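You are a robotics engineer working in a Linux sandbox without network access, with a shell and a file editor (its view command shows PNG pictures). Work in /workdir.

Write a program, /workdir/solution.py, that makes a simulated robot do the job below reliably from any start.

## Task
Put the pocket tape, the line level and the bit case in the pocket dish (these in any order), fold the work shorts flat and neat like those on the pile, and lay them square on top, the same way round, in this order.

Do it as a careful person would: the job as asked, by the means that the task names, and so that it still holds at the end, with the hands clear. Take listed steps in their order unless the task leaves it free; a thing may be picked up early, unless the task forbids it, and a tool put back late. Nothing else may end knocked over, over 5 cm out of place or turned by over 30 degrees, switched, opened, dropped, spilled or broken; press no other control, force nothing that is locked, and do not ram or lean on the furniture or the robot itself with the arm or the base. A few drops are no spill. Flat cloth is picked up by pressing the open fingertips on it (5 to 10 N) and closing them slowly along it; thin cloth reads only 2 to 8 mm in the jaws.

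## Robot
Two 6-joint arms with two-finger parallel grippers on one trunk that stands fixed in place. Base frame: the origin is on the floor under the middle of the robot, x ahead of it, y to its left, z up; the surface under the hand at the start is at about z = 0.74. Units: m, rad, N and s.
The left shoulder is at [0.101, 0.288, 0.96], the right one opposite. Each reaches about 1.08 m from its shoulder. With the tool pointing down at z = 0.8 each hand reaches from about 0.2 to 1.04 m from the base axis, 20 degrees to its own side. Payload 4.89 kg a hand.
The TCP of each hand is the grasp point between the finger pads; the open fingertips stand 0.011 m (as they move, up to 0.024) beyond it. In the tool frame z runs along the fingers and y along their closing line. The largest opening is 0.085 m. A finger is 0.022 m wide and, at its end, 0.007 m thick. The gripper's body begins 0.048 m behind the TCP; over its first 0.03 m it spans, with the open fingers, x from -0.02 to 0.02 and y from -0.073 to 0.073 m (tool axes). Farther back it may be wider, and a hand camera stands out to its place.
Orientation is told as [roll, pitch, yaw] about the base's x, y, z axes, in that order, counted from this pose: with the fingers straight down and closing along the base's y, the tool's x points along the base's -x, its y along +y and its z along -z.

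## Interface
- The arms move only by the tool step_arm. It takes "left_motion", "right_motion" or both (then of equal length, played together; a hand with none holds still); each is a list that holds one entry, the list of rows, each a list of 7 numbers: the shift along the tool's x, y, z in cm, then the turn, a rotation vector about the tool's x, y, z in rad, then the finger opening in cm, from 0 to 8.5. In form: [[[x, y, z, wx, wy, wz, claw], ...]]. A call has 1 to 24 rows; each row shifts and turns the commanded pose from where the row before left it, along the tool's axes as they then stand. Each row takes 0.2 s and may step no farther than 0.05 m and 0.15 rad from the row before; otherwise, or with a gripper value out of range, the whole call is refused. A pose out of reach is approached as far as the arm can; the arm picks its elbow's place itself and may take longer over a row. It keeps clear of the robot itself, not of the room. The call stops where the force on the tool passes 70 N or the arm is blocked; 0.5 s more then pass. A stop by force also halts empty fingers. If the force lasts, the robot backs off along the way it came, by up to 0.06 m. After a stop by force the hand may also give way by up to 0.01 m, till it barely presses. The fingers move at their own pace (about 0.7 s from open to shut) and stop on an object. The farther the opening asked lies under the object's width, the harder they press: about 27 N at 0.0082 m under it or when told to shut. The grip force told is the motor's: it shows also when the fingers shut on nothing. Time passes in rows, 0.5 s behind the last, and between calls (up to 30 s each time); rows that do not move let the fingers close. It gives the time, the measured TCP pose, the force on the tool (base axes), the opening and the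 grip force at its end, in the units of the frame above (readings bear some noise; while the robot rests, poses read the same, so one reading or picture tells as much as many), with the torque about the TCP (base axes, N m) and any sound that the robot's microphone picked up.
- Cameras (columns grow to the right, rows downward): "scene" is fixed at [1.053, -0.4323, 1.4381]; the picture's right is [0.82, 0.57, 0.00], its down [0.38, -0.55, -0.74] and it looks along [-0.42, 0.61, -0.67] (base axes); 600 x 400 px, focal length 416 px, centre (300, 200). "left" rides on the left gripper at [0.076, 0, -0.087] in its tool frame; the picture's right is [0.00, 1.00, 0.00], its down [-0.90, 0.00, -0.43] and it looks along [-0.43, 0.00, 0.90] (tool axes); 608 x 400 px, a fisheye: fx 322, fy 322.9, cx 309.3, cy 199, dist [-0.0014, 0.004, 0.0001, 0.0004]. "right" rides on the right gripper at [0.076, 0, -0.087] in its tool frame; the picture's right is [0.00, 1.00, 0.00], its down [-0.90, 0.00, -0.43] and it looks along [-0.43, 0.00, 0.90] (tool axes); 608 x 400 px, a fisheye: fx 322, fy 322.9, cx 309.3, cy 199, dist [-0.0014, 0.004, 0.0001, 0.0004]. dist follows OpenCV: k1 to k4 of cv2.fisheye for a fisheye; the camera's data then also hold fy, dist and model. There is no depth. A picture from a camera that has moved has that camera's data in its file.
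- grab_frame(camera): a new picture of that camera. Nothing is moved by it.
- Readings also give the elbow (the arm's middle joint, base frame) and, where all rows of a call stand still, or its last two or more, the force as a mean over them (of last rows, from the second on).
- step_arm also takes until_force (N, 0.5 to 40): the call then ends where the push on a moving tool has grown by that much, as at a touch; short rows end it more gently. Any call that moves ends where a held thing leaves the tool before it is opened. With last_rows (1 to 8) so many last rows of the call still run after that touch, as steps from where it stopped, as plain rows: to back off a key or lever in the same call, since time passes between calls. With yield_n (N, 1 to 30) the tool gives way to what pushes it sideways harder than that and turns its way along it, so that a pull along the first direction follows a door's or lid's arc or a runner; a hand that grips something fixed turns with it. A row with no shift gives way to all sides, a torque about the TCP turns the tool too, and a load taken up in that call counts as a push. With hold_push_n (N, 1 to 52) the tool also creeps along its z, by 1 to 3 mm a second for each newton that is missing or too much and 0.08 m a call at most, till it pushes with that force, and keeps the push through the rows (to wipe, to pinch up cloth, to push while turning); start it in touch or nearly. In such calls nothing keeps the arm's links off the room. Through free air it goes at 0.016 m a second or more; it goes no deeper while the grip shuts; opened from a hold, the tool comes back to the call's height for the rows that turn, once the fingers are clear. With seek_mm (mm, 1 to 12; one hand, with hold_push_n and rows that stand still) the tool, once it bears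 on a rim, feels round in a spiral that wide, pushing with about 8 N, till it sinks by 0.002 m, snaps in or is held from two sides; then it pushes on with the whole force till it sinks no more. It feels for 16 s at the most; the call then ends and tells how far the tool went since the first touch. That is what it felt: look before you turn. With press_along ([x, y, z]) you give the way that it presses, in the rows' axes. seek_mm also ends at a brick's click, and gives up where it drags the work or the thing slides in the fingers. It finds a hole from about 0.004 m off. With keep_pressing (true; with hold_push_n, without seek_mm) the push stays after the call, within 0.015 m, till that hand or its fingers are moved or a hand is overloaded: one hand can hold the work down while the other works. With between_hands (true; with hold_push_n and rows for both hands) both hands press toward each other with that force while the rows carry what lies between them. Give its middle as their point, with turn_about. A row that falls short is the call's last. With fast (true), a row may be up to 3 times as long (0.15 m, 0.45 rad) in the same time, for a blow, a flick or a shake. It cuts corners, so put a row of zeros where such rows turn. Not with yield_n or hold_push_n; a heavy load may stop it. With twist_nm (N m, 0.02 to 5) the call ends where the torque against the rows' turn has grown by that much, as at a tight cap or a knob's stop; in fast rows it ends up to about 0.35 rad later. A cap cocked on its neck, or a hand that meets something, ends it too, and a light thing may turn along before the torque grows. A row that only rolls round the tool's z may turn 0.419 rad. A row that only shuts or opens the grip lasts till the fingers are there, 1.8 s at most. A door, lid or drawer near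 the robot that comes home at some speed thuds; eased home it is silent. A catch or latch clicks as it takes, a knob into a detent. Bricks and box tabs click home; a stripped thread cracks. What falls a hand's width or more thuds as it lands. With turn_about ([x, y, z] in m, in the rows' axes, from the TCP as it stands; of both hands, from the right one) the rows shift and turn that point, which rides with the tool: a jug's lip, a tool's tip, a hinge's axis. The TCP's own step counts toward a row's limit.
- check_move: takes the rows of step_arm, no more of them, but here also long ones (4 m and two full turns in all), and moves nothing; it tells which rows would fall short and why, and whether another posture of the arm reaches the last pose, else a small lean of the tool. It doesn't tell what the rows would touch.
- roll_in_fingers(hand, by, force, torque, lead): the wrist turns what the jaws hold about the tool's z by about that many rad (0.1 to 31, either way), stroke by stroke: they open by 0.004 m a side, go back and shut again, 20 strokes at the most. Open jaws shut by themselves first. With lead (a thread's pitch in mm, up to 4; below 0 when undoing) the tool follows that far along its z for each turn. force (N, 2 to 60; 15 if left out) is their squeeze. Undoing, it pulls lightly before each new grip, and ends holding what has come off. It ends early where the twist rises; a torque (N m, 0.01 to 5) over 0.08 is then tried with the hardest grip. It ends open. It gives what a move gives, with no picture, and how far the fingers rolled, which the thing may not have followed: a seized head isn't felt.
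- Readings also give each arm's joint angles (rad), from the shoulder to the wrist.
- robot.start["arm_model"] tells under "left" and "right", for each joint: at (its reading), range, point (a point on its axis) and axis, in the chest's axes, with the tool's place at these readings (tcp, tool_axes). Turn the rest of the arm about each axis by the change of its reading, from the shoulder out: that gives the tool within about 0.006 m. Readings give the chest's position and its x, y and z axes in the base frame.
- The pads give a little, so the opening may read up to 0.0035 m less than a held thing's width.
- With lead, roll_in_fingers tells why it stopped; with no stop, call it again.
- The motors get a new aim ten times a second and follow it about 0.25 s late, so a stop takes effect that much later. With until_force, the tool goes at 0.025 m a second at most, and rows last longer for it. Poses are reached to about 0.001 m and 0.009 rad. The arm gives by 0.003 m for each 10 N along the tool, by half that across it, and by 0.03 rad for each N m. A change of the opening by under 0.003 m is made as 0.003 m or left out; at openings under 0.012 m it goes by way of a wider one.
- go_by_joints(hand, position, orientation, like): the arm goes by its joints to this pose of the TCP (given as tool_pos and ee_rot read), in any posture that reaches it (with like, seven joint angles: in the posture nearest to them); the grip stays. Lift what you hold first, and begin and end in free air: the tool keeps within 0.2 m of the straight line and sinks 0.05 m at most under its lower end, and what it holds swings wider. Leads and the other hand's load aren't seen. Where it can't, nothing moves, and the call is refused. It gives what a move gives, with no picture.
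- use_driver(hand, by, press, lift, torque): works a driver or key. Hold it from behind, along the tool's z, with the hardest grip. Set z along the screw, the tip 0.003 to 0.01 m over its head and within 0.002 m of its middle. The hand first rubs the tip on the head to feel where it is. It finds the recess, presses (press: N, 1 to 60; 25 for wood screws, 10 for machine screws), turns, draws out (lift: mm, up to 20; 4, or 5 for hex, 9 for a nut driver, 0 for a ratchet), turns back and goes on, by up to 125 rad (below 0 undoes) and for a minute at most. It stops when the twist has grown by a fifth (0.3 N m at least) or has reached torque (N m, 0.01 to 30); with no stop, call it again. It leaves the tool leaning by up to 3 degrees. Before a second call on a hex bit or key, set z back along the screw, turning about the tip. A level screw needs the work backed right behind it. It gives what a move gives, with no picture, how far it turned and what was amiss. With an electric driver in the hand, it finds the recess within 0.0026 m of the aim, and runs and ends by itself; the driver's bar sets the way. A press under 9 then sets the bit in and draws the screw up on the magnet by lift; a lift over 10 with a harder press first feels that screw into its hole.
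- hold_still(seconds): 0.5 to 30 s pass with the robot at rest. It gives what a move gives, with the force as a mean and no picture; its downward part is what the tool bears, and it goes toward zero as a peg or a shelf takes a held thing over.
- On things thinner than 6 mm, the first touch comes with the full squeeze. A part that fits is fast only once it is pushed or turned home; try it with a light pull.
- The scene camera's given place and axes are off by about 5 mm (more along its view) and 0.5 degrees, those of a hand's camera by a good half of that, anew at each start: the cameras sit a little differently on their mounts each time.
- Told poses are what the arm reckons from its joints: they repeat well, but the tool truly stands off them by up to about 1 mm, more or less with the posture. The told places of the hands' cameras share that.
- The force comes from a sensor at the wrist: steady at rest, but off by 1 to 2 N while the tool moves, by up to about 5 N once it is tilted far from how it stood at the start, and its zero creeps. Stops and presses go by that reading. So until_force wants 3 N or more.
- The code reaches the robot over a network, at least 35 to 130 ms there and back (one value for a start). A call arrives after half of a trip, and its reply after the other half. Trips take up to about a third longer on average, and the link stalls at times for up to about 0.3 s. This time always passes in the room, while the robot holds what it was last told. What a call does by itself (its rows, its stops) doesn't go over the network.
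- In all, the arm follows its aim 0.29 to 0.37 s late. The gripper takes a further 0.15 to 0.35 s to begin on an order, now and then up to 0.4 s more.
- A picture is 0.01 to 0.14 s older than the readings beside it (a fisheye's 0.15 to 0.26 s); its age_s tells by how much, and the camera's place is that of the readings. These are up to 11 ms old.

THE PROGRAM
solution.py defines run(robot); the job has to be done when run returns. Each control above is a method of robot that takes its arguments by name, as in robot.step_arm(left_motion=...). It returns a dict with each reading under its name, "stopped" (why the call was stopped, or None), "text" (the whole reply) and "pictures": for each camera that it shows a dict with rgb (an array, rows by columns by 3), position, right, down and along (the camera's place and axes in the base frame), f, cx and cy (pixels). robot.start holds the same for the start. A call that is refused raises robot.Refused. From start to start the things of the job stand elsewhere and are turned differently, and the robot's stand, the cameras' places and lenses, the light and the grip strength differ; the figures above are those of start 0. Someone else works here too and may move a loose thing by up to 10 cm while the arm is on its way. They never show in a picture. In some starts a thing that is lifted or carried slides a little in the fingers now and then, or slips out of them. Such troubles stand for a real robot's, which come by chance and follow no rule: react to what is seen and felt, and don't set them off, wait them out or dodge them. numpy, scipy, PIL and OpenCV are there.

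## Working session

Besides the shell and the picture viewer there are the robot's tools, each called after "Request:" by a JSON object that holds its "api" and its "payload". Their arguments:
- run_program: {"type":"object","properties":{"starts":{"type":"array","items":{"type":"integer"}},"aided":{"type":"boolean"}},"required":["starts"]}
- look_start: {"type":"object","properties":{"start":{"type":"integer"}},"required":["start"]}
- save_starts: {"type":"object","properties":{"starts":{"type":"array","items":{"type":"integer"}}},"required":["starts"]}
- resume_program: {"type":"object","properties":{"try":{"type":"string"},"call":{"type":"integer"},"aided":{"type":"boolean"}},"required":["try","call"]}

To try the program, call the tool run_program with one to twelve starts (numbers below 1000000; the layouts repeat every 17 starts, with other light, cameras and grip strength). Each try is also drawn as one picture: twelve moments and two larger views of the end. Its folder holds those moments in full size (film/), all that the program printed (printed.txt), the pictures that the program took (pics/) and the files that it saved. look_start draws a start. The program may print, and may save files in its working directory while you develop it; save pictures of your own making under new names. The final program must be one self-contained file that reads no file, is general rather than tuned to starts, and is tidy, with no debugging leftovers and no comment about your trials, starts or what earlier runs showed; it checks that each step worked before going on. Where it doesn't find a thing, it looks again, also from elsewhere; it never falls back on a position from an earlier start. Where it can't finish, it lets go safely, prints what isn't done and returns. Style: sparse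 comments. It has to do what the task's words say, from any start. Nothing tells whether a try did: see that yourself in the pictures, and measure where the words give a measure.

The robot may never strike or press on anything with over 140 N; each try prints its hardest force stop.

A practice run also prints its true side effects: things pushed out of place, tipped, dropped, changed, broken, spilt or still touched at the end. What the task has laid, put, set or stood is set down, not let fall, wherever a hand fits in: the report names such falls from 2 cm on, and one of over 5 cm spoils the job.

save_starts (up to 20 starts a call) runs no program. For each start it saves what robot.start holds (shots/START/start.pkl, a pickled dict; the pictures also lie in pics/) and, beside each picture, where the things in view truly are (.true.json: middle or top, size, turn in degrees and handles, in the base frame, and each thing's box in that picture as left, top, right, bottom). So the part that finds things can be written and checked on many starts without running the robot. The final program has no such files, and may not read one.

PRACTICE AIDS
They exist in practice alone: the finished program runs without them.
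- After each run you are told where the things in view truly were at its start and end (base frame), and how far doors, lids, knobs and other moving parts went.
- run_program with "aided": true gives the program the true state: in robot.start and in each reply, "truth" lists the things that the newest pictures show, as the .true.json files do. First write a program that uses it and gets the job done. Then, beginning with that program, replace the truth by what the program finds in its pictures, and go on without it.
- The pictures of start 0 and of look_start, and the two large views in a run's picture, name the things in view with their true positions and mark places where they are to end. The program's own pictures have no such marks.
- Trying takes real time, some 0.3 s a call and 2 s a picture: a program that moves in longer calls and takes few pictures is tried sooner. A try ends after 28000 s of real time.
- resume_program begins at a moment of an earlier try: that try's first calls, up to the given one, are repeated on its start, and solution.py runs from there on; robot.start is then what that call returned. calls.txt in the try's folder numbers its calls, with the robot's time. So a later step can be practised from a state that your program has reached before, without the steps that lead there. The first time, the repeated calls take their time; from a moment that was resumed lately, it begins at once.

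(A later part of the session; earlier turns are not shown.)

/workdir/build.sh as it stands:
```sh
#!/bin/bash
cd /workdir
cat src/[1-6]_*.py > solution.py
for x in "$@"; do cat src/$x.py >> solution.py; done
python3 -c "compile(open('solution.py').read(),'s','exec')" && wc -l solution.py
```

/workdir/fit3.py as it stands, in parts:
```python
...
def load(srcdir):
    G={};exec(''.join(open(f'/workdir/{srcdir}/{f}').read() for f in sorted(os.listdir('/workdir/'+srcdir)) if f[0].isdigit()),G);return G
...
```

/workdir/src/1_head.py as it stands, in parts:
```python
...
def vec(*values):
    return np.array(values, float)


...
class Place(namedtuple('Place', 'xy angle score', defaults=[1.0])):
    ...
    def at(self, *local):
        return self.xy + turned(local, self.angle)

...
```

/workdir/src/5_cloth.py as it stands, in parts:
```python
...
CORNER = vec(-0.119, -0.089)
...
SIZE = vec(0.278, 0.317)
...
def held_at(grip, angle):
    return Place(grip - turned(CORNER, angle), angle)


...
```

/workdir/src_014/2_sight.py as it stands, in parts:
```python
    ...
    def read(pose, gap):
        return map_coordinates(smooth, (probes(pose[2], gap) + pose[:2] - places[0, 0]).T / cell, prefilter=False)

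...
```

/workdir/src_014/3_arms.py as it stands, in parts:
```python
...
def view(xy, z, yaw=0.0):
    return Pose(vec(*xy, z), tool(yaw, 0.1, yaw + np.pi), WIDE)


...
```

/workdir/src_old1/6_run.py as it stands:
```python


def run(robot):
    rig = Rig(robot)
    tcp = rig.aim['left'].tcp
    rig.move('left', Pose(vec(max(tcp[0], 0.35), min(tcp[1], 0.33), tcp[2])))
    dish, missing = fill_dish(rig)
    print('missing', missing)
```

```bash
cd /workdir && cat src/5_cloth.py src/6_run.py
```

```text
SHORTS_VIEWS = [view((0.76, -0.15), 1.17), view((0.82, -0.1), 1.1), view((0.8, -0.3), 1.1)]
PILE_VIEWS = [view((0.78, -0.67), 1.1), view((0.7, -0.75), 1.1), view((0.8, -0.52), 1.1)]
ASIDE = Pose(vec(0.7, 0.3, 0.97), tool(-0.6), WIDE)

# The folded shorts are towed by their corner. They swing about the pivot, which trails it like a trailer's axle.
CORNER = vec(-0.119, -0.089)
TRAIL = 0.18 * unit(0.845)
PIVOT = CORNER + TRAIL
SIZE = vec(0.278, 0.317)


def pinch(rig, hand, xy, z, axes, claw, force, to=0.0, hover=0.025):
    """Presses the open fingertips on the cloth and closes them slowly along it."""
    rig.move(hand, touching(xy, z + hover, axes, claw), touching(xy, z - 0.001, axes, claw))
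    openings = [*np.linspace(claw, to, int(np.ceil((claw - to) / 0.7)) + 1)[1:], to, to]
    down = {} if axes[2, 2] < -0.999 else {'press_along': (-UP @ axes).tolist()}
    rig.play({hand: [rig.aim[hand]._replace(claw=opening) for opening in openings]}, hold_push_n=force, **down)


def take(rig, hand, xy, z, axes, claw, force, least, hover=0.025):
    """Pinches until the jaws hold all the layers."""
    for more in (0, 2, 4):
        with suppress(Failed):
            pinch(rig, hand, xy, z, axes, claw, force + more, hover=hover)
            if least <= rig.opening(hand) < 0.025:
                return
        rig.move(hand, Pose(claw=claw / 2), Pose(claw=claw), touching(xy, z + hover, axes, claw))
    raise Failed('the fingers do not get hold of the cloth')


def release(rig, hands, way, stroke=0.03):
    """Opens slowly and draws the fingers out along the way, which smooths the pinched ridge."""
    ways = {}
    for hand in hands:
        tips, axes = rig.tips(hand), rig.aim[hand].axes
        ways[hand] = [Pose(claw=1.5), Pose(claw=3)] + [
            rig.reach(hand, tips[:2] + way * stroke * part, tips[2] + rise, axes, 3)
            for part, rise in ((0.33, 0.002), (0.67, 0.004), (1, 0.008), (1, 0.06))]
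    rig.go(ways)


def let_go(rig):
    """Brings what the hands hold down over the table and frees them."""
    shut = [hand for hand in HANDS if rig.aim[hand].claw == 0]
    if shut:
        ahead = vec(max(0.0, 0.75 - np.mean([rig.tips(hand)[0] for hand in shut])), 0, 0)
        sink = max(0.0, min(rig.tips(hand)[2] for hand in shut) - PILE_TOP - 0.04)
        rig.go({hand: [Pose(rig.aim[hand].tcp + ahead), Pose(rig.aim[hand].tcp + ahead - sink * UP)] for hand in shut})
    for hand in HANDS:
        set_free(rig, hand)


def carry_ridge(rig, half, stations, step=0.04):
    """Takes a ridge of cloth, held at both ends, through stations (middle, height, angle, each hand's axes on it)."""
    rig.go({hand: [rig.reach(hand, middle + side * half * unit(angle), z, tool(angle) @ DOWN @ grips[hand])
                   for middle, z, angle, grips in stations]
            for hand, side in zip(HANDS, (-1, 1))}, step)


def find_shorts(rig):
    """The shorts' shape, open or folded in half, and their place."""
    for pose in SHORTS_VIEWS:
        sight = rig.look('right', pose)
        shape, place = max((OPEN, sight.find(OPEN, vec(0.66, -0.15), 0.2, 0, 0.6)),
                           (HALF, sight.find(HALF, vec(0.82, 0.12), 0.2, -1.35, 0.4)), key=lambda seen: seen[1].score)
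        if place.score > SEEN:
            return shape, place
    raise Failed('cannot find the shorts lying flat')


def confirm(rig, shape, place, tolerance):
    """A last look from close by, in case the shorts have been moved."""
    seen = rig.look('left').find(shape, place.xy, 0.11, place.angle, 0.1)
    if seen.score > SEEN and np.linalg.norm(seen.at(0.15, 0) - place.at(0.15, 0)) > tolerance:
        raise Failed('the shorts have been moved')


def fold_lengthwise(rig, shorts, dish):
    """Lifts the shorts by their middle line, so that the halves hang together, and drapes them over the table's edge."""
    angle, along = shorts.angle, 0.45
    while np.linalg.norm(shorts.at(along, 0) - rig.shoulder['right'][:2]) > 1.055:
        along -= 0.005
    hem, waist, half = shorts.at(0.04, 0), shorts.at(along, 0), (along - 0.04) / 2
    upright, sideways = tool(angle), tool(angle, 0.6, angle - np.pi / 2)
    forward = rig.lean_to('right', waist, TABLE + 0.004, angle, angle)
    rig.go({'left': [touching(hem, TABLE + 0.18, upright, WIDE), touching(hem, TABLE + 0.08, upright, WIDE), Pose()],
            'right': [Pose(vec(*shorts.at(0.26, -0.25), TABLE + 0.16), forward, 6)]})
    confirm(rig, OPEN, shorts, 0.015)

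    # The first stroke draws both legs together, the second takes them.
    pinch(rig, 'left', hem, TABLE + 0.004, upright, WIDE, 6, to=2)
    rig.move('left', Pose(vec(*hem, TABLE + 0.045)), Pose(claw=7), Pose())
    take(rig, 'left', hem, TABLE + 0.004, upright, 7, 8, 0.003, hover=0.015)
    rig.go({'left': [rig.reach('left', hem, TABLE + 0.03, sideways)],
            'right': [Pose(vec(*shorts.at(0.33, -0.12), TABLE + 0.1))]})
    take(rig, 'right', waist, TABLE + 0.004, forward, 6, 8, 0.0055)

    laid, middle = -1.3, (hem + waist) / 2
    way = unit(laid + np.pi / 2)
    end = vec(0.865, min(middle[1] + 0.05, min(dish.at(*corner)[1] for corner in DISH.outline) - 0.26))
    start, hung = end - 0.4 * way, middle - (0.14, 0)
    low = {'left': tool(-angle) @ DOWN @ sideways, 'right': tool(-angle) @ DOWN @ forward}
    rising, high = {**low, 'right': tool(0, 0.3)}, {'left': tool(), 'right': tool(0, 0.3)}
    carry_ridge(rig, half, [(middle - (0.04, 0), TABLE + 0.09, angle, low),
                            (middle - (0.08, 0), TABLE + 0.19, angle / 2 - 0.25, rising),
                            (hung, TABLE + 0.3, -0.6, rising)]
                + [(hung + (start - hung) * t, TABLE + 0.32, -0.6 + (laid + 0.6) * t, high) for t in (0.33, 0.66, 1)])
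    carry_ridge(rig, half, [(start + way * far, TABLE + height, laid, high)
                            for far, height in ((0, 0.14), (0.1, 0.14), (0.27, 0.06), (0.37, 0.017), (0.4, 0.017))])
    release(rig, HANDS, way, 0.07)


def held_at(grip, angle):
    return Place(grip - turned(CORNER, angle), angle)


def fold_across(rig, half, pile):
    """Lifts the shorts across the crotch and lays them by the pile, waist on top. The right hand keeps hold."""
    inner, outer = half.at(0.208, -0.035), half.at(0.195, -0.255)
    angle = bearing(outer - inner)
    axes = {'left': rig.lean_to('left', inner, TABLE + 0.008, angle, angle + np.pi),
            'right': tool(angle + np.pi, 0.5, angle + np.pi)}
    rig.go({'left': [Pose(vec(0.72, 0.15, 0.92), tool(-2), 7), touching(inner, TABLE + 0.08, axes['left'], 7), Pose()],
            'right': [Pose(vec(0.55, -0.3, 0.9), axes['right'], 7), touching(outer, TABLE + 0.08, axes['right'], 7)]})
    confirm(rig, HALF, half, 0.045)
    for hand, xy in zip(HANDS, (inner, outer)):
        take(rig, hand, xy, TABLE + 0.008, axes[hand], 7, 10, 0.006)

    heading, grip = 0.95, vec(0.9, pile.xy[1] + 0.33)
    laid, way = heading - np.pi / 2, -unit(heading)
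    end = grip - 0.11 * unit(laid)
    start, hung = end - 0.27 * way, vec(0.76, inner[1] + 0.03)
    low = {'left': tool(), 'right': tool(np.pi, 0.5, np.pi)}
    high = {'left': tool(0, 0.2), 'right': tool(np.pi)}
    carry_ridge(rig, 0.11, [((inner + outer) / 2, TABLE + 0.07, angle, low), (hung, TABLE + 0.18, angle + 0.4, low),
                            (hung, TABLE + 0.28, angle + 0.9, low)]
                + [(hung + (start - hung) * t, TABLE + 0.29, angle + 0.9 + (laid - angle - 0.9) * t, high)
                   for t in (0.33, 0.66, 1)])
    carry_ridge(rig, 0.11, [(start + way * 0.27 * t, TABLE + 0.29 - 0.265 * min(1, t / 0.87), laid, high)
                            for t in np.linspace(0, 1, 7)[1:]], 0.035)
    release(rig, ['left'], way)
    folded = held_at(grip, heading + 0.055)
    sight = rig.look('left', Pose(vec(0.66, 0.0, 0.95), tool(-0.5), WIDE), view((0.7, 0.0), 1.08, -0.2))
    if sight.find(FOLDED, folded.xy, 0.05, folded.angle).score < 0.4:
        raise Failed('the cross fold does not lie flat')
    return folded


def towing_path(start, goal):
    """Places through which the shorts slide from start to goal when they are towed by the corner."""
    way = goal.at(*PIVOT) - start.at(*PIVOT)
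    length = np.linalg.norm(way)
    count = max(3, round(length / 0.028))
    t = (np.arange(count) + 0.5) / count

    def headings(bend, t):
        return start.angle + wrap(goal.angle - start.angle) * t + bend * np.sin(np.pi * t)

    def steps(bend):
        return -unit(headings(bend, t) + bearing(TRAIL)).T

    bend = min(np.linspace(-3, 3, 401) * length, key=lambda b: abs(wrap(bearing(steps(b).sum(0)) - bearing(way))))
    track = start.at(*PIVOT) + np.cumsum(steps(bend), 0) * length / np.linalg.norm(steps(bend).sum(0))
    return [Place(xy - turned(PIVOT, angle), angle) for xy, angle in zip(track, headings(bend, t + 0.5 / count))]


def tow(rig, path, heights):
    rig.move('right', *(rig.reach('right', place.at(*CORNER), z, tool(min(place.angle + np.pi / 2, 2.6)))
                        for place, z in zip(path, heights)), step=0.035)


def watching(rig, pile):
    """The left hand's pose with its camera as nearly over the pile's left side as it gets."""
    spot = pile.at(-0.1, 0.21)
    outward = bearing(spot - rig.shoulder['left'][:2])
    axes = tool(1.5, 0.65, outward)
    poses = [Pose(vec(*spot - back * unit(outward), 1.15) - axes @ (0.076, 0, -0.087), axes, WIDE)
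             for back in np.arange(0, 0.6, 0.01)]
    return next(pose for pose in poses if rig.stretch('left', pose) < ARM - 0.005)


def steer(sight, shorts):
    """The towed shorts' place, put right by how their long fold runs against the table."""
    along, across = np.linspace(-0.09, 0.1, 20), np.arange(0.09, 0.23, 0.001)
    strip = np.stack(np.meshgrid(along, across, indexing='ij'), -1)
    seen = shorts
    for _ in range(2):
        colour = sight.sample(sight.saturation, seen.xy + turned(strip, seen.angle), TABLE + 0.014)
        edge = across[0] + 0.001 * (colour > 0.6 * np.median(colour[:, :20])).sum(1)
        slope, offset, *_ = theilslopes(edge, along)
        seen = held_at(shorts.at(*CORNER), seen.angle + np.arctan(slope))
    print('steer', round(seen.angle - shorts.angle, 3), round(offset, 3), np.median(np.abs(edge - offset - slope * along)).round(4))
    straight = np.median(np.abs(edge - offset - slope * along)) < 0.004
    return seen if straight and abs(offset - SIZE[1] / 2) < 0.03 else shorts


def lay_on_pile(rig, shorts, pile):
    """Tows the shorts onto the pile, with a stop to check their heading, and lets go."""
    path = [shorts] + towing_path(shorts, pile)[:-4]
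    tow(rig, path, [TABLE + 0.065] * len(path))
    print('planned', round(path[-1].angle - pile.angle, 3))
    path = towing_path(steer(rig.look('left', watching(rig, pile)), path[-1]), pile)
    print('end', pile.local(path[-1].xy).round(3))
    tow(rig, path, [TABLE + 0.065] * (len(path) - 2) + [PILE_TOP + 0.028, PILE_TOP + 0.021])
    release(rig, ['right'], -unit(pile.angle))
    rig.move('left', view((0.7, 0.15), 1.08, 0.5))


def find_pile(rig):
    """The pile's place, a pose straight above it and the picture from there."""
    pile = rig.search('right', PILE_VIEWS, 'the pile', PILE, vec(0.8, -0.67), 0.25)
    above = rig.reach('right', pile.xy - (0.01, 0), 1.09, tool(0, 0.1, np.pi), WIDE)
    bare = rig.look('right', above)
    return bare.find(PILE, pile.xy, 0.11, pile.angle), above, bare


def overhang(sight, pile):
    """How far any cloth sticks out over the pile's sides."""
    local = grid((0, 0), 0.3, 0.002)
    cloth = sight.sample(sight.mask('cloth', 0.12), pile.xy + turned(local, pile.angle), PILE_TOP + 0.008) > 0.5
    _, parts = cv2.connectedComponents(cv2.morphologyEx(cloth.astype(np.uint8), cv2.MORPH_OPEN, np.ones((5, 5))))
    return (np.abs(local[parts == parts[len(local) // 2, len(local) // 2]]) - SIZE / 2).max()


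def square_up(rig, pile, above):
    sight = rig.look('right', Pose(rig.aim['right'].tcp + 0.05 * UP), above)
    print(round(overhang(sight, pile), 3))


def stack_shorts(rig, dish):
    """Folds the shorts and lays them on the pile."""
    for _ in range(5):
        rig.move('left', ASIDE)
        pile, above, bare = find_pile(rig)
        shape, shorts = find_shorts(rig)
        try:
            if shape is OPEN:
                fold_lengthwise(rig, shorts, dish)
                continue
            shorts = fold_across(rig, shorts, pile)
        except Failed as trouble:
            print(f'Once more with the shorts: {trouble}')
            let_go(rig)
            continue
        lay_on_pile(rig, shorts, pile)
        return square_up(rig, pile, above)
    raise Failed('the shorts do not fold')


def run(robot):
    rig = Rig(robot)
    undone = ['the pocket things are not all in the dish', 'the shorts do not lie folded square on the pile']
    try:
        tcp = rig.aim['left'].tcp
        rig.go({'left': [Pose(vec(max(tcp[0], 0.35), min(tcp[1], 0.33), tcp[2]))], 'right': PILE_VIEWS[:1]})
        dish, missing = fill_dish(rig)
        if missing:
            raise Failed('left over: ' + ', '.join(missing))
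        del undone[0]
        stack_shorts(rig, dish)
        print('Done.')
    except Failed as trouble:
        print(f'Not done: {" and ".join(undone)} ({trouble}).')
        with suppress(Failed):
            let_go(rig)
```

```bash
cd /workdir && cat stest2.py; echo ------; cat etest3.py; echo -----; cat src/dbg.py; echo ----; cat dry2.py; ls runs | tail -30
```

```text
import pickle,json,glob,sys,os,re
exec(''.join(open(f'/workdir/src/{f}').read() for f in sorted(os.listdir('/workdir/src')) if f[0].isdigit()))
H={2:.365,7:.588,11:.372,31:.055,33:.574}
for s,h in H.items():
    R=[pickle.load(open(f,'rb')) for f in sorted(glob.glob(f'runs/014_start{s}/c*.pkl'))]
    b=[r for r in R if r['who'].startswith('find_pile')][-1];P=Sight(b['pictures']['right']).find(PILE,vec(.8,-.67),.2)
    r=[r for r in R if r['who'].startswith('lay_on')][0];tcp,axes,_=r['aim']['right'];g=(tcp+axes[:,2]*.024)[:2];S=Sight(r['pictures']['left'])
    print(s,[round(steer(S,held_at(g,P.angle+h+e)).angle-P.angle-h,3) for e in(-.15,0,.15)])
------
import pickle,json,glob,sys,os,re
exec(''.join(open(f'/workdir/src/{f}').read() for f in sorted(os.listdir('/workdir/src')) if f[0].isdigit()))
ims=[];f=lambda q:str(tuple(int(round(v)) for v in q)).replace(' ','')
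def key(w,T,a=0):
    c=T.local(np.array(w['corners']+w['own_corners']+[w['neck']])[:,:2])*1e3;l=turned(c,-a)
    return c[np.argmax(l@(-1,1))],c[np.argmax(l@(-1,-1))],c[8],c[4],c[5],c[6],c[7]
for d in sorted(sum((glob.glob(f'runs/{a}*') for a in sys.argv[1].split(',')),[]),key=lambda d:(d[:8],int(re.findall(r'\d+',d)[1]))):
    R=[pickle.load(open(g,'rb')) for g in sorted(glob.glob(d+'/c*.pkl'))]
    L=[r for r in R if 'square_up' in r['who']]
    if not L: continue
    b=[r for r in R if r['who'].startswith('find_pile')][-1];bare=Sight(b['pictures']['right'])
    P=bare.find(PILE,vec(.8,-.67),.2)
    W=lambda r:[t for t in r['truth'] if t['name']=='work shorts'][0]
    for k,r in enumerate(L):
        s=Sight(r['pictures']['right'])
        msg=f'{d[5:]} {k} pile {P.xy.round(2)} {P.angle:.2f} oh {overhang(s,P):.3f}'
        if r['truth']:
            t=max([t for t in b['truth'] if t['name']=='folded shorts'],key=lambda t:t['centre'][2]);T=Place(vec(*t['centre'][:2]),np.radians(t['yaw']+90))
            NL,NR,neck,h1,h2,w1,w2=key(W(r),T)
            msg+=f" NL{f(NL)} NR{f(NR)} neck{f(neck)} hem{f(h1)}{f(h2)} waist{f(w1)}{f(w2)} top {W(r)['top_z']} left {bearing(neck-NL):.3f} near {bearing(NL-NR)-np.pi/2:.3f}"
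            if len(sys.argv)>2:
              for q in [r for r in R if r['who'].startswith(('lay_on','fold_across'))]:
                tcp,axes,_=q['aim']['right'];g=(tcp+axes[:,2]*.024)[:2];c=np.array(W(q)['corners'])[:,:2]
                nk=vec(*W(q)['neck'][:2]);a=bearing(nk-g)-.72;NL,NR,neck,h1,h2,w1,w2=key(W(q),Place(g,a));a+=bearing(neck-NL)
                NL,NR,neck,h1,h2,w1,w2=key(W(q),Place(g,a))
                msg+=f"\n      grip{f(P.local(g)*1e3)} left {a-P.angle:.3f} NL{f(NL)} NR{f(NR)} neck{f(neck)} hem{f(h1)} waist{f(w1)}"
        print(msg)
        g=grid((0.0,0),.2,.0015)[::-1,::-1];im=np.ascontiguousarray(s.sample(s.camera['rgb'],P.xy+turned(g,P.angle),.784).astype(np.uint8)[:,:,::-1])
        px=lambda q:tuple(int(round(v)) for v in((g[0,0]-P.local(q))/.0015)[::-1])
        cv2.polylines(im,[np.array([px(P.at(*q)) for q in box(.278,.317,0)])],True,(255,0,0),1)
        cv2.putText(im,d[5:]+f' {k}',(3,12),0,.4,(0,0,255),1);ims.append((k,im))
ims=[i for k,i in sorted(ims,key=lambda a:a[0])]
while len(ims)%6: ims.append(ims[0]*0)
cv2.imwrite('v/a.png',np.vstack([np.hstack(ims[i:i+6]) for i in range(0,len(ims),6)]))
-----


import pickle as _pk, inspect as _in
_run=run;_find=Sight.find;_look=Rig.look;_play=Rig.play
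_S={'n':0,'t':None,'log':open('log.txt','w')}
def _log(*a): print(*a,file=_S['log'],flush=True)
def _who(): return '<'.join(f.function for f in _in.stack()[2:7] if f.function not in('go','move','run','look','play','_look2','_play2','<module>'))
class _Robot:
    def __init__(s,r): s.r=r;s.start=dict(r.start);s.Refused=r.Refused
    def __getattr__(s,k):
        def f(**a):
            o=getattr(s.r,k)(**a);_S['n']+=1;_S['t']=o.get('truth',_S['t']);return o
        return f
def _find2(self,shape,*a,**k):
    p=_find(self,shape,*a,**k)
    nm=[n for n,v in globals().items() if v is shape]+[shape.colour]
    _log('    find',nm[0],p.xy.round(4),round(p.angle,3),round(p.score,2));return p
def _look2(self,hand,*a):
    s=_look(self,hand,*a);w=_who()
    _pk.dump({'pictures':{hand:s.camera},'truth':_S['t'] or [],'who':w,'aim':{h:tuple(v) for h,v in self.aim.items()}},open(f"c{_S['n']:03d}.pkl",'wb'))
    _log(_S['n'],'look',hand,w);return s
def _play2(self,paths,**o):
    try: return _play(self,paths,**o)
    finally:
        r=self.reading
        _log(_S['n'],r['time_s'],_who().split('<')[0],*[f"{h[0]}{np.round(r[h+'_tool_pos'],3).tolist()} F{r[h+'_force'][2]} op{r[h+'_opening']*1000:.1f}" for h in paths],r['stopped'] or '')
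Sight.find=_find2;Rig.look=_look2;Rig.play=_play2
def run(robot):
    r=_Robot(robot)
    r.start.setdefault('arm_model',{'left':{'point':[[.06,.42,0]]},'right':{'point':[[.06,-.42,0]]}})
    (globals().get('_main') or _run)(r)
----
"offline reach / clearance check of the cloth steps with made-up sightings"
import sys,io,contextlib
from dry import *
src=''.join(open(f'/workdir/src/{f}').read() for f in sorted(os.listdir('/workdir/src')) if f[0].isdigit())
CASES={1:(.755,-.673,-1),4:(.86,-.70,3),6:(.798,-.65,7),7:(.79,-.70,-17),8:(.77,-.62,12),10:(.87,-.69,5),2:(.80,-.72,12),16:(.86,-.62,-15),11:(.88,-.72,-17),9:(.75,-.72,17)}
def one(sid):
    G={};exec(src,G);Place=G['Place'];vec=G['vec']
    r=Fake(sid);yc=[t for t in r.start['truth'] if t['name']=='work shorts'][0]['neck'][1]
    x,y,a=CASES[sid];pile=Place(vec(x,y),np.radians(a));st={'half':0}
    class S:
        def find(s,shape,near,radius,angle=None,spread=0,floor=0):
            if shape is G['OPEN']: return Place(vec(.62,yc),0.,1-st['half'])
            if shape is G['HALF']: return Place(vec(.855,yc+.3),-1.39,st['half'])
            if shape is G['PILE']: return pile
            return Place(near,angle or 0.)
    def look(self,hand,*poses):
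        if poses: self.move(hand,*poses,G['Pose']())
        return S()
    G['Rig'].look=look
    fl=G['fold_lengthwise']
    def fl2(*a): fl(*a);st['half']=1
    G['fold_lengthwise']=fl2
    G['fill_dish']=lambda rig:(rig.move('left',G['ITEM_VIEWS'][0]),(Place(vec(.92,yc+.43),0.),[]))[1]
    G['steer']=lambda s,p:G['held_at'](p.at(*G['CORNER']),p.angle+.04)
    oh=iter([.02,.005,.005,.005]);G['overhang']=lambda *a:next(oh)
    st0=r.step_arm
    def step(**k):
        o=st0(**k);o['left_opening']=max(.007,o['left_opening']);o['right_opening']=max(.007,o['right_opening']);return o
    r.step_arm=step
    o=io.StringIO()
    try:
        with contextlib.redirect_stdout(o): G['run'](r)
    finally: print('==',sid,round(r.t),'s',r.n,'calls',*['\n  '+l for l in o.getvalue().splitlines() if l.startswith(('!!','end','Not','Once','The'))])
for sid in map(int,sys.argv[1:] or CASES): one(sid)
011_start10
011_start4
011_start6
011_start7
011_start8
012_start17
012_start18
012_start20
012_start21
012_start22
012_start23
012_start25
012_start27
012_start30
012_start31
012_start32
012_start33
013_start2
013_start3
013_start31
013_start33
013_start7
013_start9
014_start11
014_start2
014_start31
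014_start33
014_start4
014_start7
015_start4
```

```bash
cd /workdir && python3 etest3.py 014 v; python3 stest2.py
```

```text
014_start2 0 pile [ 0.84 -0.72] 0.10 oh 0.032 NL(-151,161) NR(-132,-123) neck(103,192) hem(52,-136)(36,-130) waist(128,-2)(130,23) top 0.808 left 0.122 near 0.065
      grip(93,323) left 0.957 NL(1,244) NR(-1,-48) neck(248,244) hem(160,-77) waist(251,49)
      grip(-19,-1) left 0.365 NL(-3,239) NR(-1,-41) neck(247,239) hem(161,-75) waist(248,46)
      grip(-92,-66) left 0.142 NL(-8,246) NR(0,-42) neck(243,246) hem(162,-69) waist(252,57)
      grip(-119,-84) left 0.107 NL(-1,247) NR(-1,-42) neck(253,247) hem(165,-72) waist(255,52)
014_start7 0 pile [ 0.8  -0.72] -0.30 oh 0.025 NL(-152,153) NR(-128,-138) neck(100,192) hem(49,-146)(46,-143) waist(129,-2)(126,21) top 0.805 left 0.151 near 0.082
      grip(-5,343) left 1.285 NL(-9,238) NR(-7,-68) neck(236,238) hem(125,-91) waist(240,44)
      grip(1,-2) left 0.588 NL(-8,238) NR(9,-61) neck(240,238) hem(142,-81) waist(248,43)
      grip(-84,-71) left 0.233 NL(-10,239) NR(3,-55) neck(240,239) hem(149,-85) waist(249,50)
      grip(-116,-83) left 0.151 NL(-3,238) NR(-3,-55) neck(253,238) hem(150,-88) waist(251,42)
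014_start11 0 pile [ 0.85 -0.69] 0.16 oh 0.029 NL(-151,162) NR(-142,-125) neck(104,191) hem(33,-151)(27,-142) waist(123,-4)(126,14) top 0.802 left 0.114 near 0.032
      grip(99,318) left 0.879 NL(-2,241) NR(-9,-50) neck(247,241) hem(139,-93) waist(245,45)
      grip(-21,-2) left 0.372 NL(-1,239) NR(1,-53) neck(249,239) hem(143,-88) waist(248,44)
      grip(-91,-66) left 0.146 NL(-12,246) NR(-4,-46) neck(240,246) hem(146,-82) waist(248,58)
      grip(-119,-84) left 0.121 NL(-1,246) NR(-5,-46) neck(255,246) hem(147,-85) waist(253,49)
014_start31 0 pile [ 0.79 -0.73] 0.32 oh 0.027 NL(-136,161) NR(-132,-129) neck(118,181) hem(52,-150)(34,-148) waist(131,-12)(128,-5) top 0.81 left 0.077 near 0.012
      grip(206,279) left 0.704 NL(-3,243) NR(-2,-53) neck(244,243) hem(156,-82) waist(243,52)
      grip(-59,-11) left 0.055 NL(4,243) NR(0,-47) neck(246,243) hem(159,-78) waist(247,52)
      grip(-99,-59) left 0.044 NL(-6,247) NR(3,-47) neck(246,247) hem(162,-76) waist(250,59)
      grip(-119,-84) left 0.069 NL(1,248) NR(0,-47) neck(255,248) hem(164,-77) waist(254,55)
014_start33 0 pile [ 0.8 -0.6] -0.27 oh 0.027 NL(-159,160) NR(-135,-131) neck(93,193) hem(54,-141)(40,-144) waist(123,2)(115,7) top 0.803 left 0.128 near 0.083
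      grip(4,343) left 1.257 NL(-14,244) NR(-5,-55) neck(235,244) hem(159,-82) waist(244,54)
      grip(0,-2) left 0.574 NL(-14,241) NR(1,-52) neck(238,241) hem(159,-75) waist(246,52)
      grip(-85,-70) left 0.200 NL(-19,246) NR(3,-52) neck(230,246) hem(166,-73) waist(247,63)
      grip(-119,-84) left 0.134 NL(-6,246) NR(-1,-52) neck(247,246) hem(166,-79) waist(252,53)
steer 0.191 0.151 0.0005
steer 0.05 0.148 0.001
steer -0.1 0.148 0.001
2 [np.float64(0.041), np.float64(0.05), np.float64(0.05)]
steer 0.207 0.144 0.0003
steer 0.06 0.142 0.001
steer -0.092 0.144 0.0005
7 [np.float64(0.057), np.float64(0.06), np.float64(0.058)]
steer 0.217 0.146 0.0018
steer 0.065 0.14 0.001
steer -0.093 0.143 0.0008
11 [np.float64(0.067), np.float64(0.065), np.float64(0.057)]
steer 0.23 0.143 0.0012
steer 0.079 0.14 0.0013
steer -0.072 0.142 0.001
31 [np.float64(0.08), np.float64(0.079), np.float64(0.078)]
steer 0.197 0.144 0.0005
steer 0.05 0.144 0.0005
steer -0.103 0.145 0.0007
33 [np.float64(0.047), np.float64(0.05), np.float64(0.047)]
```

View /workdir/v/a.png

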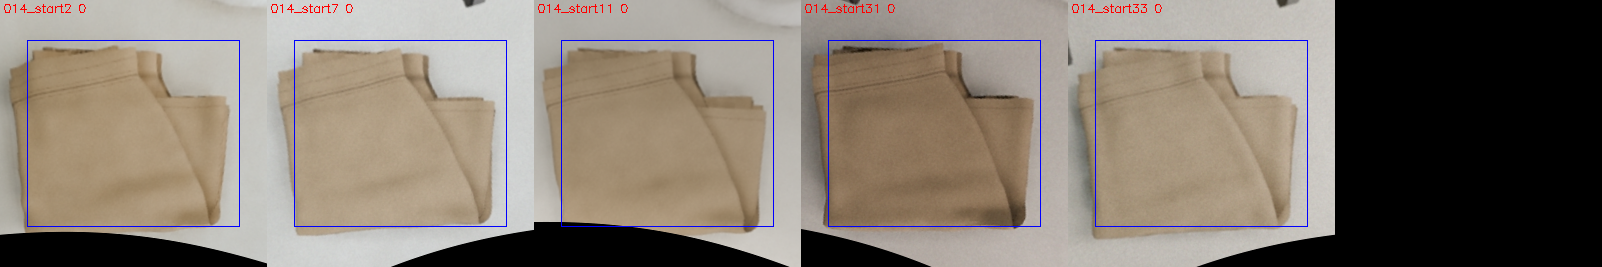

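```bash
cd /workdir && python3 - <<'E'
import re
p='src/5_cloth.py';s=open(p).read()
s=s.replace("view((0.82, -0.1), 1.1)","view((0.78, -0.1), 1.1)")
s=s.replace("""    return seen if straight and abs(offset - SIZE[1] / 2) < 0.03 else shorts
""","""    return held_at(shorts.at(*CORNER), seen.angle - SPLAY) if straight and abs(offset - SIZE[1] / 2) < 0.03 else shorts
""")
s=s.replace("SIZE = vec(0.278, 0.317)\n","SIZE = vec(0.278, 0.317)\nSPLAY = 0.06\n")
open(p,'w').write(s)
E
./build.sh dbg && python3 dry2.py 2>&1 | tail -40
```

```text
784 solution.py
== 1 93 s 37 calls 
  end [-0.  0.]
== 4 94 s 37 calls 
  end [ 0. -0.]
== 6 93 s 37 calls 
  end [ 0. -0.]
== 7 94 s 37 calls 
  end [-0.  0.]
== 8 94 s 38 calls 
  end [-0.  0.]
== 10 94 s 37 calls 
  end [-0.  0.]
== 2 95 s 37 calls 
  end [-0.  0.]
== 16 95 s 38 calls 
  end [-0.  0.]
== 11 96 s 37 calls 
  end [-0.  0.]
== 9 94 s 37 calls 
  end [-0.  0.]
```

Request:
{"api": "run_program", "payload": {"starts": [2,4,7,11,31,33], "aided": true}}

```text
start 2: the program ran to its end; ended at 194 s after 88 calls; force stops 0; side effects: none; picture: runs/016_start2/film.png
truly, at the start (base frame, m): pocket tape middle [0.727, 0.221, 0.752], turned -175.0 degrees; dish top [0.964, 0.249, 0.744], turned -121.0 degrees; line level middle [0.748, 0.31, 0.749], turned -113.0 degrees; bit case middle [0.657, 0.338, 0.749], turned -178.0 degrees; work shorts middle [0.858, -0.19, 0.743], its own corners (two of the hem, then the upper outer ends) [[0.62, 0.127, 0.747], [0.62, -0.507, 0.746], [1.1, -0.388, 0.747], [1.099, 0.005, 0.751]], the middle of its top edge [1.1, -0.19, 0.742], 100% lying open
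truly, at the end (base frame, m): pocket tape middle [0.926, 0.272, 0.756], turned 150.0 degrees; dish top [0.964, 0.249, 0.744], turned -121.0 degrees; line level middle [0.963, 0.252, 0.753], turned -121.0 degrees; bit case middle [1.003, 0.224, 0.753], turned 149.0 degrees; work shorts middle [0.822, -0.7, 0.781], its own corners (two of the hem, then the upper outer ends) [[0.886, -0.875, 0.779], [0.879, -0.867, 0.773], [0.982, -0.757, 0.789], [0.986, -0.734, 0.775]], the middle of its top edge [0.978, -0.562, 0.79], 32% lying open; folded shorts middle [0.839, -0.717, 0.764], turned -85.0 degrees; folded shorts middle [0.846, -0.722, 0.748], turned -87.0 degrees; pocket dish middle [0.964, 0.249, 0.755], turned -121.0 degrees
planned 0.383
steer 0.0 0.145 0.001
end [-0.  0.]
0.017
Done.

start 4: the program ran to its end; ended at 175 s after 88 calls; force stops 0; side effects: none; picture: runs/016_start4/film.png
truly, at the start (base frame, m): pocket tape middle [0.755, 0.159, 0.752], turned -57.0 degrees; dish top [0.953, 0.234, 0.744], turned -118.0 degrees; line level middle [0.739, 0.356, 0.749], turned -77.0 degrees; bit case middle [0.649, 0.212, 0.749], turned -86.0 degrees; work shorts middle [0.858, -0.19, 0.743], its own corners (two of the hem, then the upper outer ends) [[0.62, 0.127, 0.747], [0.62, -0.507, 0.746], [1.1, -0.388, 0.747], [1.099, 0.005, 0.751]], the middle of its top edge [1.1, -0.19, 0.742], 100% lying open; pocket dish middle [0.953, 0.234, 0.755], turned -118.0 degrees
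truly, at the end (base frame, m): pocket tape middle [0.914, 0.253, 0.756], turned -28.0 degrees; dish top [0.953, 0.234, 0.744], turned -118.0 degrees; line level middle [0.948, 0.233, 0.753], turned -118.0 degrees; bit case middle [0.992, 0.212, 0.753], turned -28.0 degrees; work shorts middle [0.847, -0.649, 0.781], its own corners (two of the hem, then the upper outer ends) [[0.916, -0.828, 0.775], [0.9, -0.826, 0.772], [0.999, -0.703, 0.791], [1.004, -0.699, 0.777]], the middle of its top edge [1.0, -0.51, 0.785], 31% lying open; folded shorts middle [0.867, -0.666, 0.764], turned -88.0 degrees; folded shorts middle [0.874, -0.671, 0.748], turned -91.0 degrees; pocket dish middle [0.953, 0.234, 0.755], turned -118.0 degrees
planned 0.511
steer 0.05 0.131 0.001
end [-0.  0.]
0.003
Done.

start 7: the program ran to its end; ended at 196 s after 88 calls; force stops 0; side effects: none; picture: runs/016_start7/film.png
truly, at the start (base frame, m): pocket tape middle [0.685, 0.25, 0.752], turned 74.0 degrees; dish top [0.893, 0.253, 0.744], turned -65.0 degrees; line level middle [0.724, 0.326, 0.749], turned -10.0 degrees; bit case middle [0.62, 0.162, 0.749], turned 69.0 degrees; work shorts middle [0.858, -0.19, 0.743], its own corners (two of the hem, then the upper outer ends) [[0.62, 0.127, 0.746], [0.62, -0.507, 0.746], [1.1, -0.388, 0.747], [1.099, 0.005, 0.75]], the middle of its top edge [1.1, -0.19, 0.742], 100% lying open; pocket dish middle [0.893, 0.253, 0.755], turned -65.0 degrees
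truly, at the end (base frame, m): pocket tape middle [0.855, 0.233, 0.756], turned 115.0 degrees; dish top [0.893, 0.253, 0.744], turned -65.0 degrees; line level middle [0.897, 0.252, 0.753], turned -65.0 degrees; bit case middle [0.934, 0.273, 0.753], turned 25.0 degrees; work shorts middle [0.797, -0.713, 0.781], its own corners (two of the hem, then the upper outer ends) [[0.783, -0.902, 0.773], [0.778, -0.893, 0.761], [0.92, -0.824, 0.792], [0.932, -0.81, 0.771]], the middle of its top edge [0.998, -0.651, 0.787], 32% lying open; folded shorts middle [0.8, -0.723, 0.764], turned -107.0 degrees; folded shorts middle [0.805, -0.729, 0.748], turned -109.0 degrees; pocket dish middle [0.893, 0.253, 0.755], turned -65.0 degrees
planned 0.653
steer -0.045 0.132 0.001
end [ 0. -0.]
0.023
Done.

start 11: the program ran to its end; ended at 213 s after 99 calls; force stops 0; side effects: none; picture: runs/016_start11/film.png
truly, at the start (base frame, m): pocket tape middle [0.746, 0.377, 0.752], turned -140.0 degrees; dish top [0.941, 0.267, 0.744], turned -99.0 degrees; line level middle [0.775, 0.233, 0.749], turned 49.0 degrees; bit case middle [0.65, 0.294, 0.749], turned -127.0 degrees; work shorts middle [0.858, -0.14, 0.743], its own corners (two of the hem, then the upper outer ends) [[0.62, 0.177, 0.747], [0.62, -0.457, 0.746], [1.1, -0.338, 0.747], [1.099, 0.055, 0.751]], the middle of its top edge [1.1, -0.14, 0.742], 100% lying open
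truly, at the end (base frame, m): pocket tape middle [0.9, 0.281, 0.756], turned 178.0 degrees; dish top [0.941, 0.266, 0.744], turned -99.0 degrees; line level middle [0.94, 0.268, 0.753], turned 81.0 degrees; bit case middle [0.984, 0.259, 0.753], turned 170.0 degrees; work shorts middle [0.828, -0.668, 0.781], its own corners (two of the hem, then the upper outer ends) [[0.924, -0.833, 0.773], [0.906, -0.836, 0.773], [0.992, -0.695, 0.792], [0.986, -0.685, 0.775]], the middle of its top edge [0.955, -0.504, 0.782], 32% lying open; folded shorts middle [0.857, -0.688, 0.764], turned -80.0 degrees; folded shorts middle [0.864, -0.693, 0.748], turned -83.0 degrees; pocket dish middle [0.941, 0.266, 0.755], turned -99.0 degrees
Once more with the line level: the fingers missed it
Once more with the pocket tape: stopped in row 7 (left hand): the held thing left the tool; the commanded pose is now the measured one
planned 0.36
steer 0.036 0.143 0.001
end [ 0. -0.]
0.012
Done.

start 31: the program ran to its end; ended at 206 s after 97 calls; force stops 0; side effects: none; picture: runs/016_start31/film.png
truly, at the start (base frame, m): pocket tape middle [0.763, 0.296, 0.752], turned -51.0 degrees; dish top [0.934, 0.203, 0.744], turned -108.0 degrees; line level middle [0.685, 0.175, 0.749], turned 93.0 degrees; bit case middle [0.626, 0.264, 0.749], turned -116.0 degrees; work shorts middle [0.858, -0.19, 0.743], its own corners (two of the hem, then the upper outer ends) [[0.62, 0.127, 0.747], [0.62, -0.507, 0.746], [1.1, -0.388, 0.747], [1.099, 0.005, 0.751]], the middle of its top edge [1.1, -0.19, 0.742], 100% lying open
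truly, at the end (base frame, m): pocket tape middle [0.892, 0.218, 0.756], turned -18.0 degrees; dish top [0.934, 0.203, 0.744], turned -108.0 degrees; line level middle [0.935, 0.204, 0.753], turned 72.0 degrees; bit case middle [0.977, 0.19, 0.753], turned 162.0 degrees; work shorts middle [0.765, -0.718, 0.781], its own corners (two of the hem, then the upper outer ends) [[0.884, -0.871, 0.772], [0.868, -0.867, 0.773], [0.93, -0.721, 0.793], [0.924, -0.713, 0.777]], the middle of its top edge [0.866, -0.536, 0.782], 32% lying open; folded shorts middle [0.792, -0.733, 0.764], turned -71.0 degrees; folded shorts middle [0.799, -0.736, 0.748], turned -74.0 degrees; pocket dish middle [0.934, 0.203, 0.755], turned -108.0 degrees
Once more with the bit case: the fingers missed it
planned 0.062
steer 0.11 0.137 0.0015
end [-0.  0.]
0.01
Done.

start 33: the program ran to its end; ended at 185 s after 89 calls; force stops 0; side effects: none; picture: runs/016_start33/film.png
truly, at the start (base frame, m): pocket tape middle [0.769, 0.348, 0.752], turned -106.0 degrees; dish top [0.917, 0.314, 0.744], turned -102.0 degrees; line level middle [0.727, 0.458, 0.749], turned 155.0 degrees; bit case middle [0.641, 0.368, 0.749], turned -15.0 degrees; work shorts middle [0.858, -0.09, 0.743], its own corners (two of the hem, then the upper outer ends) [[0.62, 0.227, 0.747], [0.62, -0.407, 0.746], [1.1, -0.288, 0.747], [1.099, 0.105, 0.751]], the middle of its top edge [1.1, -0.09, 0.742], 100% lying open; pocket dish middle [0.917, 0.314, 0.755], turned -102.0 degrees
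truly, at the end (base frame, m): pocket tape middle [0.876, 0.322, 0.756], turned -101.0 degrees; dish top [0.917, 0.314, 0.744], turned -102.0 degrees; line level middle [0.917, 0.312, 0.753], turned 78.0 degrees; bit case middle [0.962, 0.301, 0.753], turned -12.0 degrees; work shorts middle [0.789, -0.571, 0.781], its own corners (two of the hem, then the upper outer ends) [[0.806, -0.763, 0.781], [0.794, -0.757, 0.773], [0.923, -0.665, 0.793], [0.923, -0.653, 0.776]], the middle of its top edge [0.971, -0.477, 0.789], 31% lying open; folded shorts middle [0.805, -0.599, 0.764], turned -105.0 degrees; folded shorts middle [0.81, -0.606, 0.748], turned -107.0 degrees; pocket dish middle [0.917, 0.314, 0.755], turned -102.0 degrees
planned 0.626
steer -0.008 0.138 0.0005
end [-0.  0.]
0.008
Done.
```

```bash
cd /workdir; python3 etest3.py 016 v
```

```text
016_start2 0 pile [ 0.84 -0.72] 0.10 oh 0.017 NL(-114,156) NR(-144,-131) neck(151,142) hem(32,-161)(26,-153) waist(138,-52)(144,-30) top 0.805 left -0.050 near -0.105
      grip(93,323) left 0.938 NL(-5,235) NR(-19,-54) neck(259,235) hem(127,-78) waist(252,39)
      grip(0,-22) left 0.308 NL(-6,242) NR(8,-51) neck(251,242) hem(148,-66) waist(251,46)
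016_start4 0 pile [ 0.87 -0.67] 0.03 oh 0.003 NL(-125,156) NR(-138,-132) neck(138,151) hem(43,-164)(27,-161) waist(131,-42)(136,-38) top 0.809 left -0.020 near -0.045
      grip(43,329) left 0.976 NL(-10,244) NR(-4,-49) neck(246,244) hem(159,-73) waist(243,51)
      grip(18,-26) left 0.455 NL(-14,245) NR(3,-47) neck(242,245) hem(151,-61) waist(242,52)
016_start7 0 pile [ 0.81 -0.72] -0.30 oh 0.023 NL(-102,154) NR(-140,-137) neck(168,125) hem(35,-177)(28,-170) waist(144,-63)(151,-46) top 0.805 left -0.104 near -0.129
      grip(-6,343) left 1.291 NL(-12,235) NR(-3,-61) neck(256,235) hem(150,-83) waist(247,50)
      grip(34,-20) left 0.482 NL(-16,237) NR(11,-59) neck(246,237) hem(148,-72) waist(248,49)
016_start11 0 pile [ 0.86 -0.69] 0.17 oh 0.012 NL(-127,161) NR(-144,-126) neck(128,164) hem(41,-154)(23,-154) waist(132,-30)(128,-19) top 0.806 left 0.014 near -0.059
      grip(98,318) left 0.848 NL(-6,245) NR(-11,-55) neck(243,245) hem(158,-76) waist(248,53)
      grip(1,-24) left 0.326 NL(-3,248) NR(2,-49) neck(239,248) hem(150,-63) waist(245,55)
016_start31 0 pile [ 0.79 -0.73] 0.32 oh 0.010 NL(-124,156) NR(-138,-133) neck(131,164) hem(45,-161)(31,-152) waist(135,-32)(131,-23) top 0.807 left 0.030 near -0.048
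      grip(206,279) left 0.688 NL(-2,249) NR(-8,-44) neck(243,249) hem(156,-79) waist(248,55)
      grip(-40,-10) left 0.076 NL(1,245) NR(-2,-44) neck(244,245) hem(157,-72) waist(245,53)
016_start33 0 pile [ 0.81 -0.6 ] -0.27 oh 0.008 NL(-130,160) NR(-138,-130) neck(128,161) hem(42,-158)(29,-156) waist(130,-33)(127,-22) top 0.805 left 0.003 near -0.028
      grip(4,343) left 1.244 NL(-22,243) NR(-12,-55) neck(236,243) hem(134,-75) waist(239,52)
      grip(34,-23) left 0.533 NL(-12,249) NR(6,-53) neck(233,249) hem(155,-62) waist(242,55)
```

View /workdir/v/a.png

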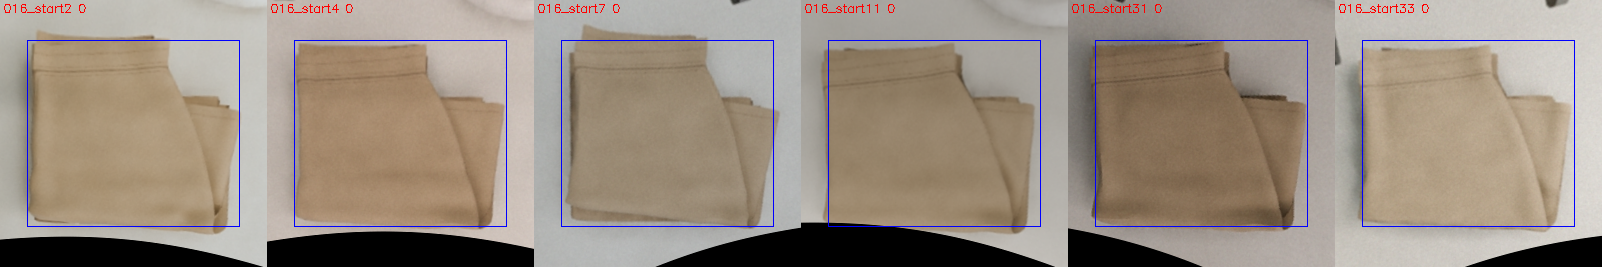

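```bash
cd /workdir && cat fit4.py; cat stest.py; tail -32 runs/016_start7/log.txt; python3 - <<'E'
import pickle,glob
r=pickle.load(open(sorted(glob.glob('/workdir/runs/016_start7/c*.pkl'))[-1],'rb'))
print([t for t in r['truth'] if t['name']=='work shorts'])
E
```

```text
import pickle,json,glob,sys,os,re
from scipy.optimize import least_squares
exec(''.join(open(f'/workdir/src_014/{f}').read() for f in sorted(os.listdir('/workdir/src_014')) if f[0].isdigit()))
H={2:(.957,.365,.142,.107),7:(1.285,.588,.233,.151),11:(.879,.372,.146,.121),31:(.704,.055,.044,.069),33:(1.257,.574,.2,.134)}
D=[]
for s,h in H.items():
    R=[pickle.load(open(f,'rb')) for f in sorted(glob.glob(f'runs/014_start{s}/c*.pkl'))]
    b=[r for r in R if r['who'].startswith('find_pile')][-1];P=Sight(b['pictures']['right']).find(PILE,vec(.8,-.67),.2)
    sh=held_at(vec(.9,P.xy[1]+.33),1.035);legs=[];g=sh.at(*CORNER)
    for rest in(.11,.045,0):
        path=towing_path(sh,P);path=path[:np.argmin([abs(np.linalg.norm(p.at(*PIVOT)-P.at(*PIVOT))-rest) for p in path])+1]
        legs.append([P.local(sh.at(*CORNER))]+[P.local(p.at(*CORNER)) for p in path]);sh=path[-1]
    D.append((legs,h));print(s,[(np.array(l)*1e3).round().astype(int).tolist() for l in legs[1:]])
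def sim(way,a,off,L,soft):
    # pivot trails the grip; the body's heading lags by soft * sideways pull
    w=way[0]+unit(a+off)*L
    for p,q in zip(way,way[1:]):
        for t in np.linspace(0,1,11)[1:]:
            g=p+(q-p)*t;w=g+(w-g)/np.linalg.norm(w-g)*L
    return bearing(w-g)-off
def res(x):
    o=[]
    for legs,h in D:
        a=h[0]
        for l,t in zip(legs,h[1:]):
            a=sim(l,a,*x,0);o.append(a-t)
    return np.array(o)
r=least_squares(res,[.8,.14]);print(r.x.round(3));print(r.fun.reshape(-1,3).round(3))
for name,k0 in(('from pause1',1),('from pause2',2)):
    def res2(x):
        return np.array([sim(sum(legs[k0:],[]),h[k0],*x,0)-h[3] for legs,h in D])
    r=least_squares(res2,[.8,.14]);print(name,r.x.round(3),r.fun.round(3))
import pickle,json,glob,sys,os,re
exec(''.join(open(f'/workdir/src/{f}').read() for f in sorted(os.listdir('/workdir/src')) if f[0].isdigit()))
rows=[];raw=[]
for d in sorted(glob.glob(f'runs/{sys.argv[1]}*'),key=lambda d:int(re.findall(r'\d+',d)[1])):
    R=[pickle.load(open(f,'rb')) for f in sorted(glob.glob(d+'/c*.pkl'))]
    L=[r for r in R if r['who'].startswith('lay_on')]
    if not L: continue
    b=[r for r in R if r['who'].startswith('find_pile')][-1];P=Sight(b['pictures']['right']).find(PILE,vec(.8,-.67),.2)
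    ims=[]
    for r in L:
        s=Sight(r['pictures']['left']);g=grid((0.03,0.06),.24,.0018)[::-1,::-1];xy=P.xy+turned(g,P.angle)
        im=np.ascontiguousarray(s.sample(s.camera['rgb'],xy,.765).astype(np.uint8)[:,:,::-1])
        m=(s.sample(s.mask('cloth',.1),xy,.765)>.5).astype(np.uint8)
        cv2.drawContours(im,cv2.findContours(m,cv2.RETR_LIST,cv2.CHAIN_APPROX_NONE)[0],-1,(0,255,0),1)
        px=lambda q:tuple(int(round(v)) for v in((g[0,0]-P.local(q))/.0018)[::-1])
        cv2.polylines(im,[np.array([px(P.at(*q)) for q in box(.278,.317,0)])],True,(255,0,0),1)
        for w in [t for t in r['truth'] if t['name']=='work shorts']:
            for q in w['corners']+[w['neck']]: cv2.circle(im,px(vec(*q[:2])),2,(0,0,255),-1)
        cv2.putText(im,d[5:],(3,12),0,.4,(0,0,255),1);ims.append(im)
    rows.append(np.vstack(ims));raw.append(L[0]['pictures']['left']['rgb'][:,:,::-1])
cv2.imwrite('v/a.png',np.hstack(rows));cv2.imwrite('v/b.png',np.hstack(raw[:3]))
63 131.8 stack_shorts l[0.699, 0.301, 0.967] F0.1 op84.9 
64 135.1 search r[0.78, -0.67, 1.099] F-0.1 op85.1 
65 look right search<find_pile<stack_shorts
    find PILE [ 0.8045 -0.7186] -0.295 1.0
66 136.9 find_pile r[0.796, -0.718, 1.1] F0.5 op85.1 
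67 look right find_pile<stack_shorts
    find PILE [ 0.8052 -0.7204] -0.298 1.0
68 140.8 find_shorts r[0.76, -0.15, 1.171] F0.1 op85.1 
69 look right find_shorts<stack_shorts
    find OPEN [ 0.664 -0.243] 0.353 0.26
    find HALF [0.8693 0.1129] -1.4 0.88
70 146.4 fold_across l[0.876, -0.097, 0.84] F0.0 op69.9 r[0.653, -0.121, 0.841] F-0.3 op69.9 
71 look left confirm<fold_across<stack_shorts
    find HALF [0.8605 0.133 ] -1.396 0.84
72 148.0 pinch l[0.876, -0.097, 0.766] F0.1 op69.9 
73 154.4 pinch l[0.877, -0.097, 0.769] F9.7 op9.9 
74 155.6 pinch r[0.653, -0.121, 0.769] F0.1 op69.9 
75 161.4 pinch r[0.654, -0.12, 0.771] F10.5 op10.8 
76 167.0 carry_ridge l[0.872, -0.039, 1.048] F-2.6 op7.1 r[1.04, -0.174, 1.046] F1.2 op7.6 
77 170.2 carry_ridge l[0.718, -0.26, 0.791] F-1.1 op7.1 r[0.901, -0.391, 0.789] F1.4 op7.6 
78 172.9 release l[0.7, -0.285, 0.85] F-0.1 op29.9 
79 175.9 fold_across l[0.701, -0.0, 1.081] F0.6 op85.1 
80 look left fold_across<stack_shorts
    find FOLDED [ 0.8956 -0.2486] 1.025 0.87
81 180.5 tow r[0.835, -0.75, 0.828] F-1.0 op7.6 
82 184.1 lay_on_pile l[0.718, -0.339, 1.049] F-0.2 op85.1 
83 look left lay_on_pile<stack_shorts
84 186.5 tow r[0.669, -0.77, 0.817] F2.6 op8.0 
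85 189.6 release r[0.64, -0.762, 0.874] F-1.4 op30.4 
86 192.7 lay_on_pile l[0.7, 0.15, 1.08] F-0.2 op85.1 
87 195.9 square_up r[0.795, -0.72, 1.1] F-1.2 op85.1 
88 look right square_up<stack_shorts
[{'name': 'work shorts', 'centre': [0.797, -0.713, 0.781], 'corners': [[0.748, -0.545, 0.793], [0.627, -0.812, 0.789], [0.783, -0.902, 0.773], [0.998, -0.651, 0.787]], 'top_z': 0.805, 'own_corners': [[0.783, -0.902, 0.773], [0.778, -0.893, 0.761], [0.92, -0.824, 0.792], [0.932, -0.81, 0.771]], 'lies_open': 0.32, 'neck': [0.998, -0.651, 0.787]}]
```

```bash
cd /workdir && python3 stest.py 016; ls v
```

```text
a.png
b.png
m0.png
m12.png
m15.png
m3.png
m6.png
m9.png
```

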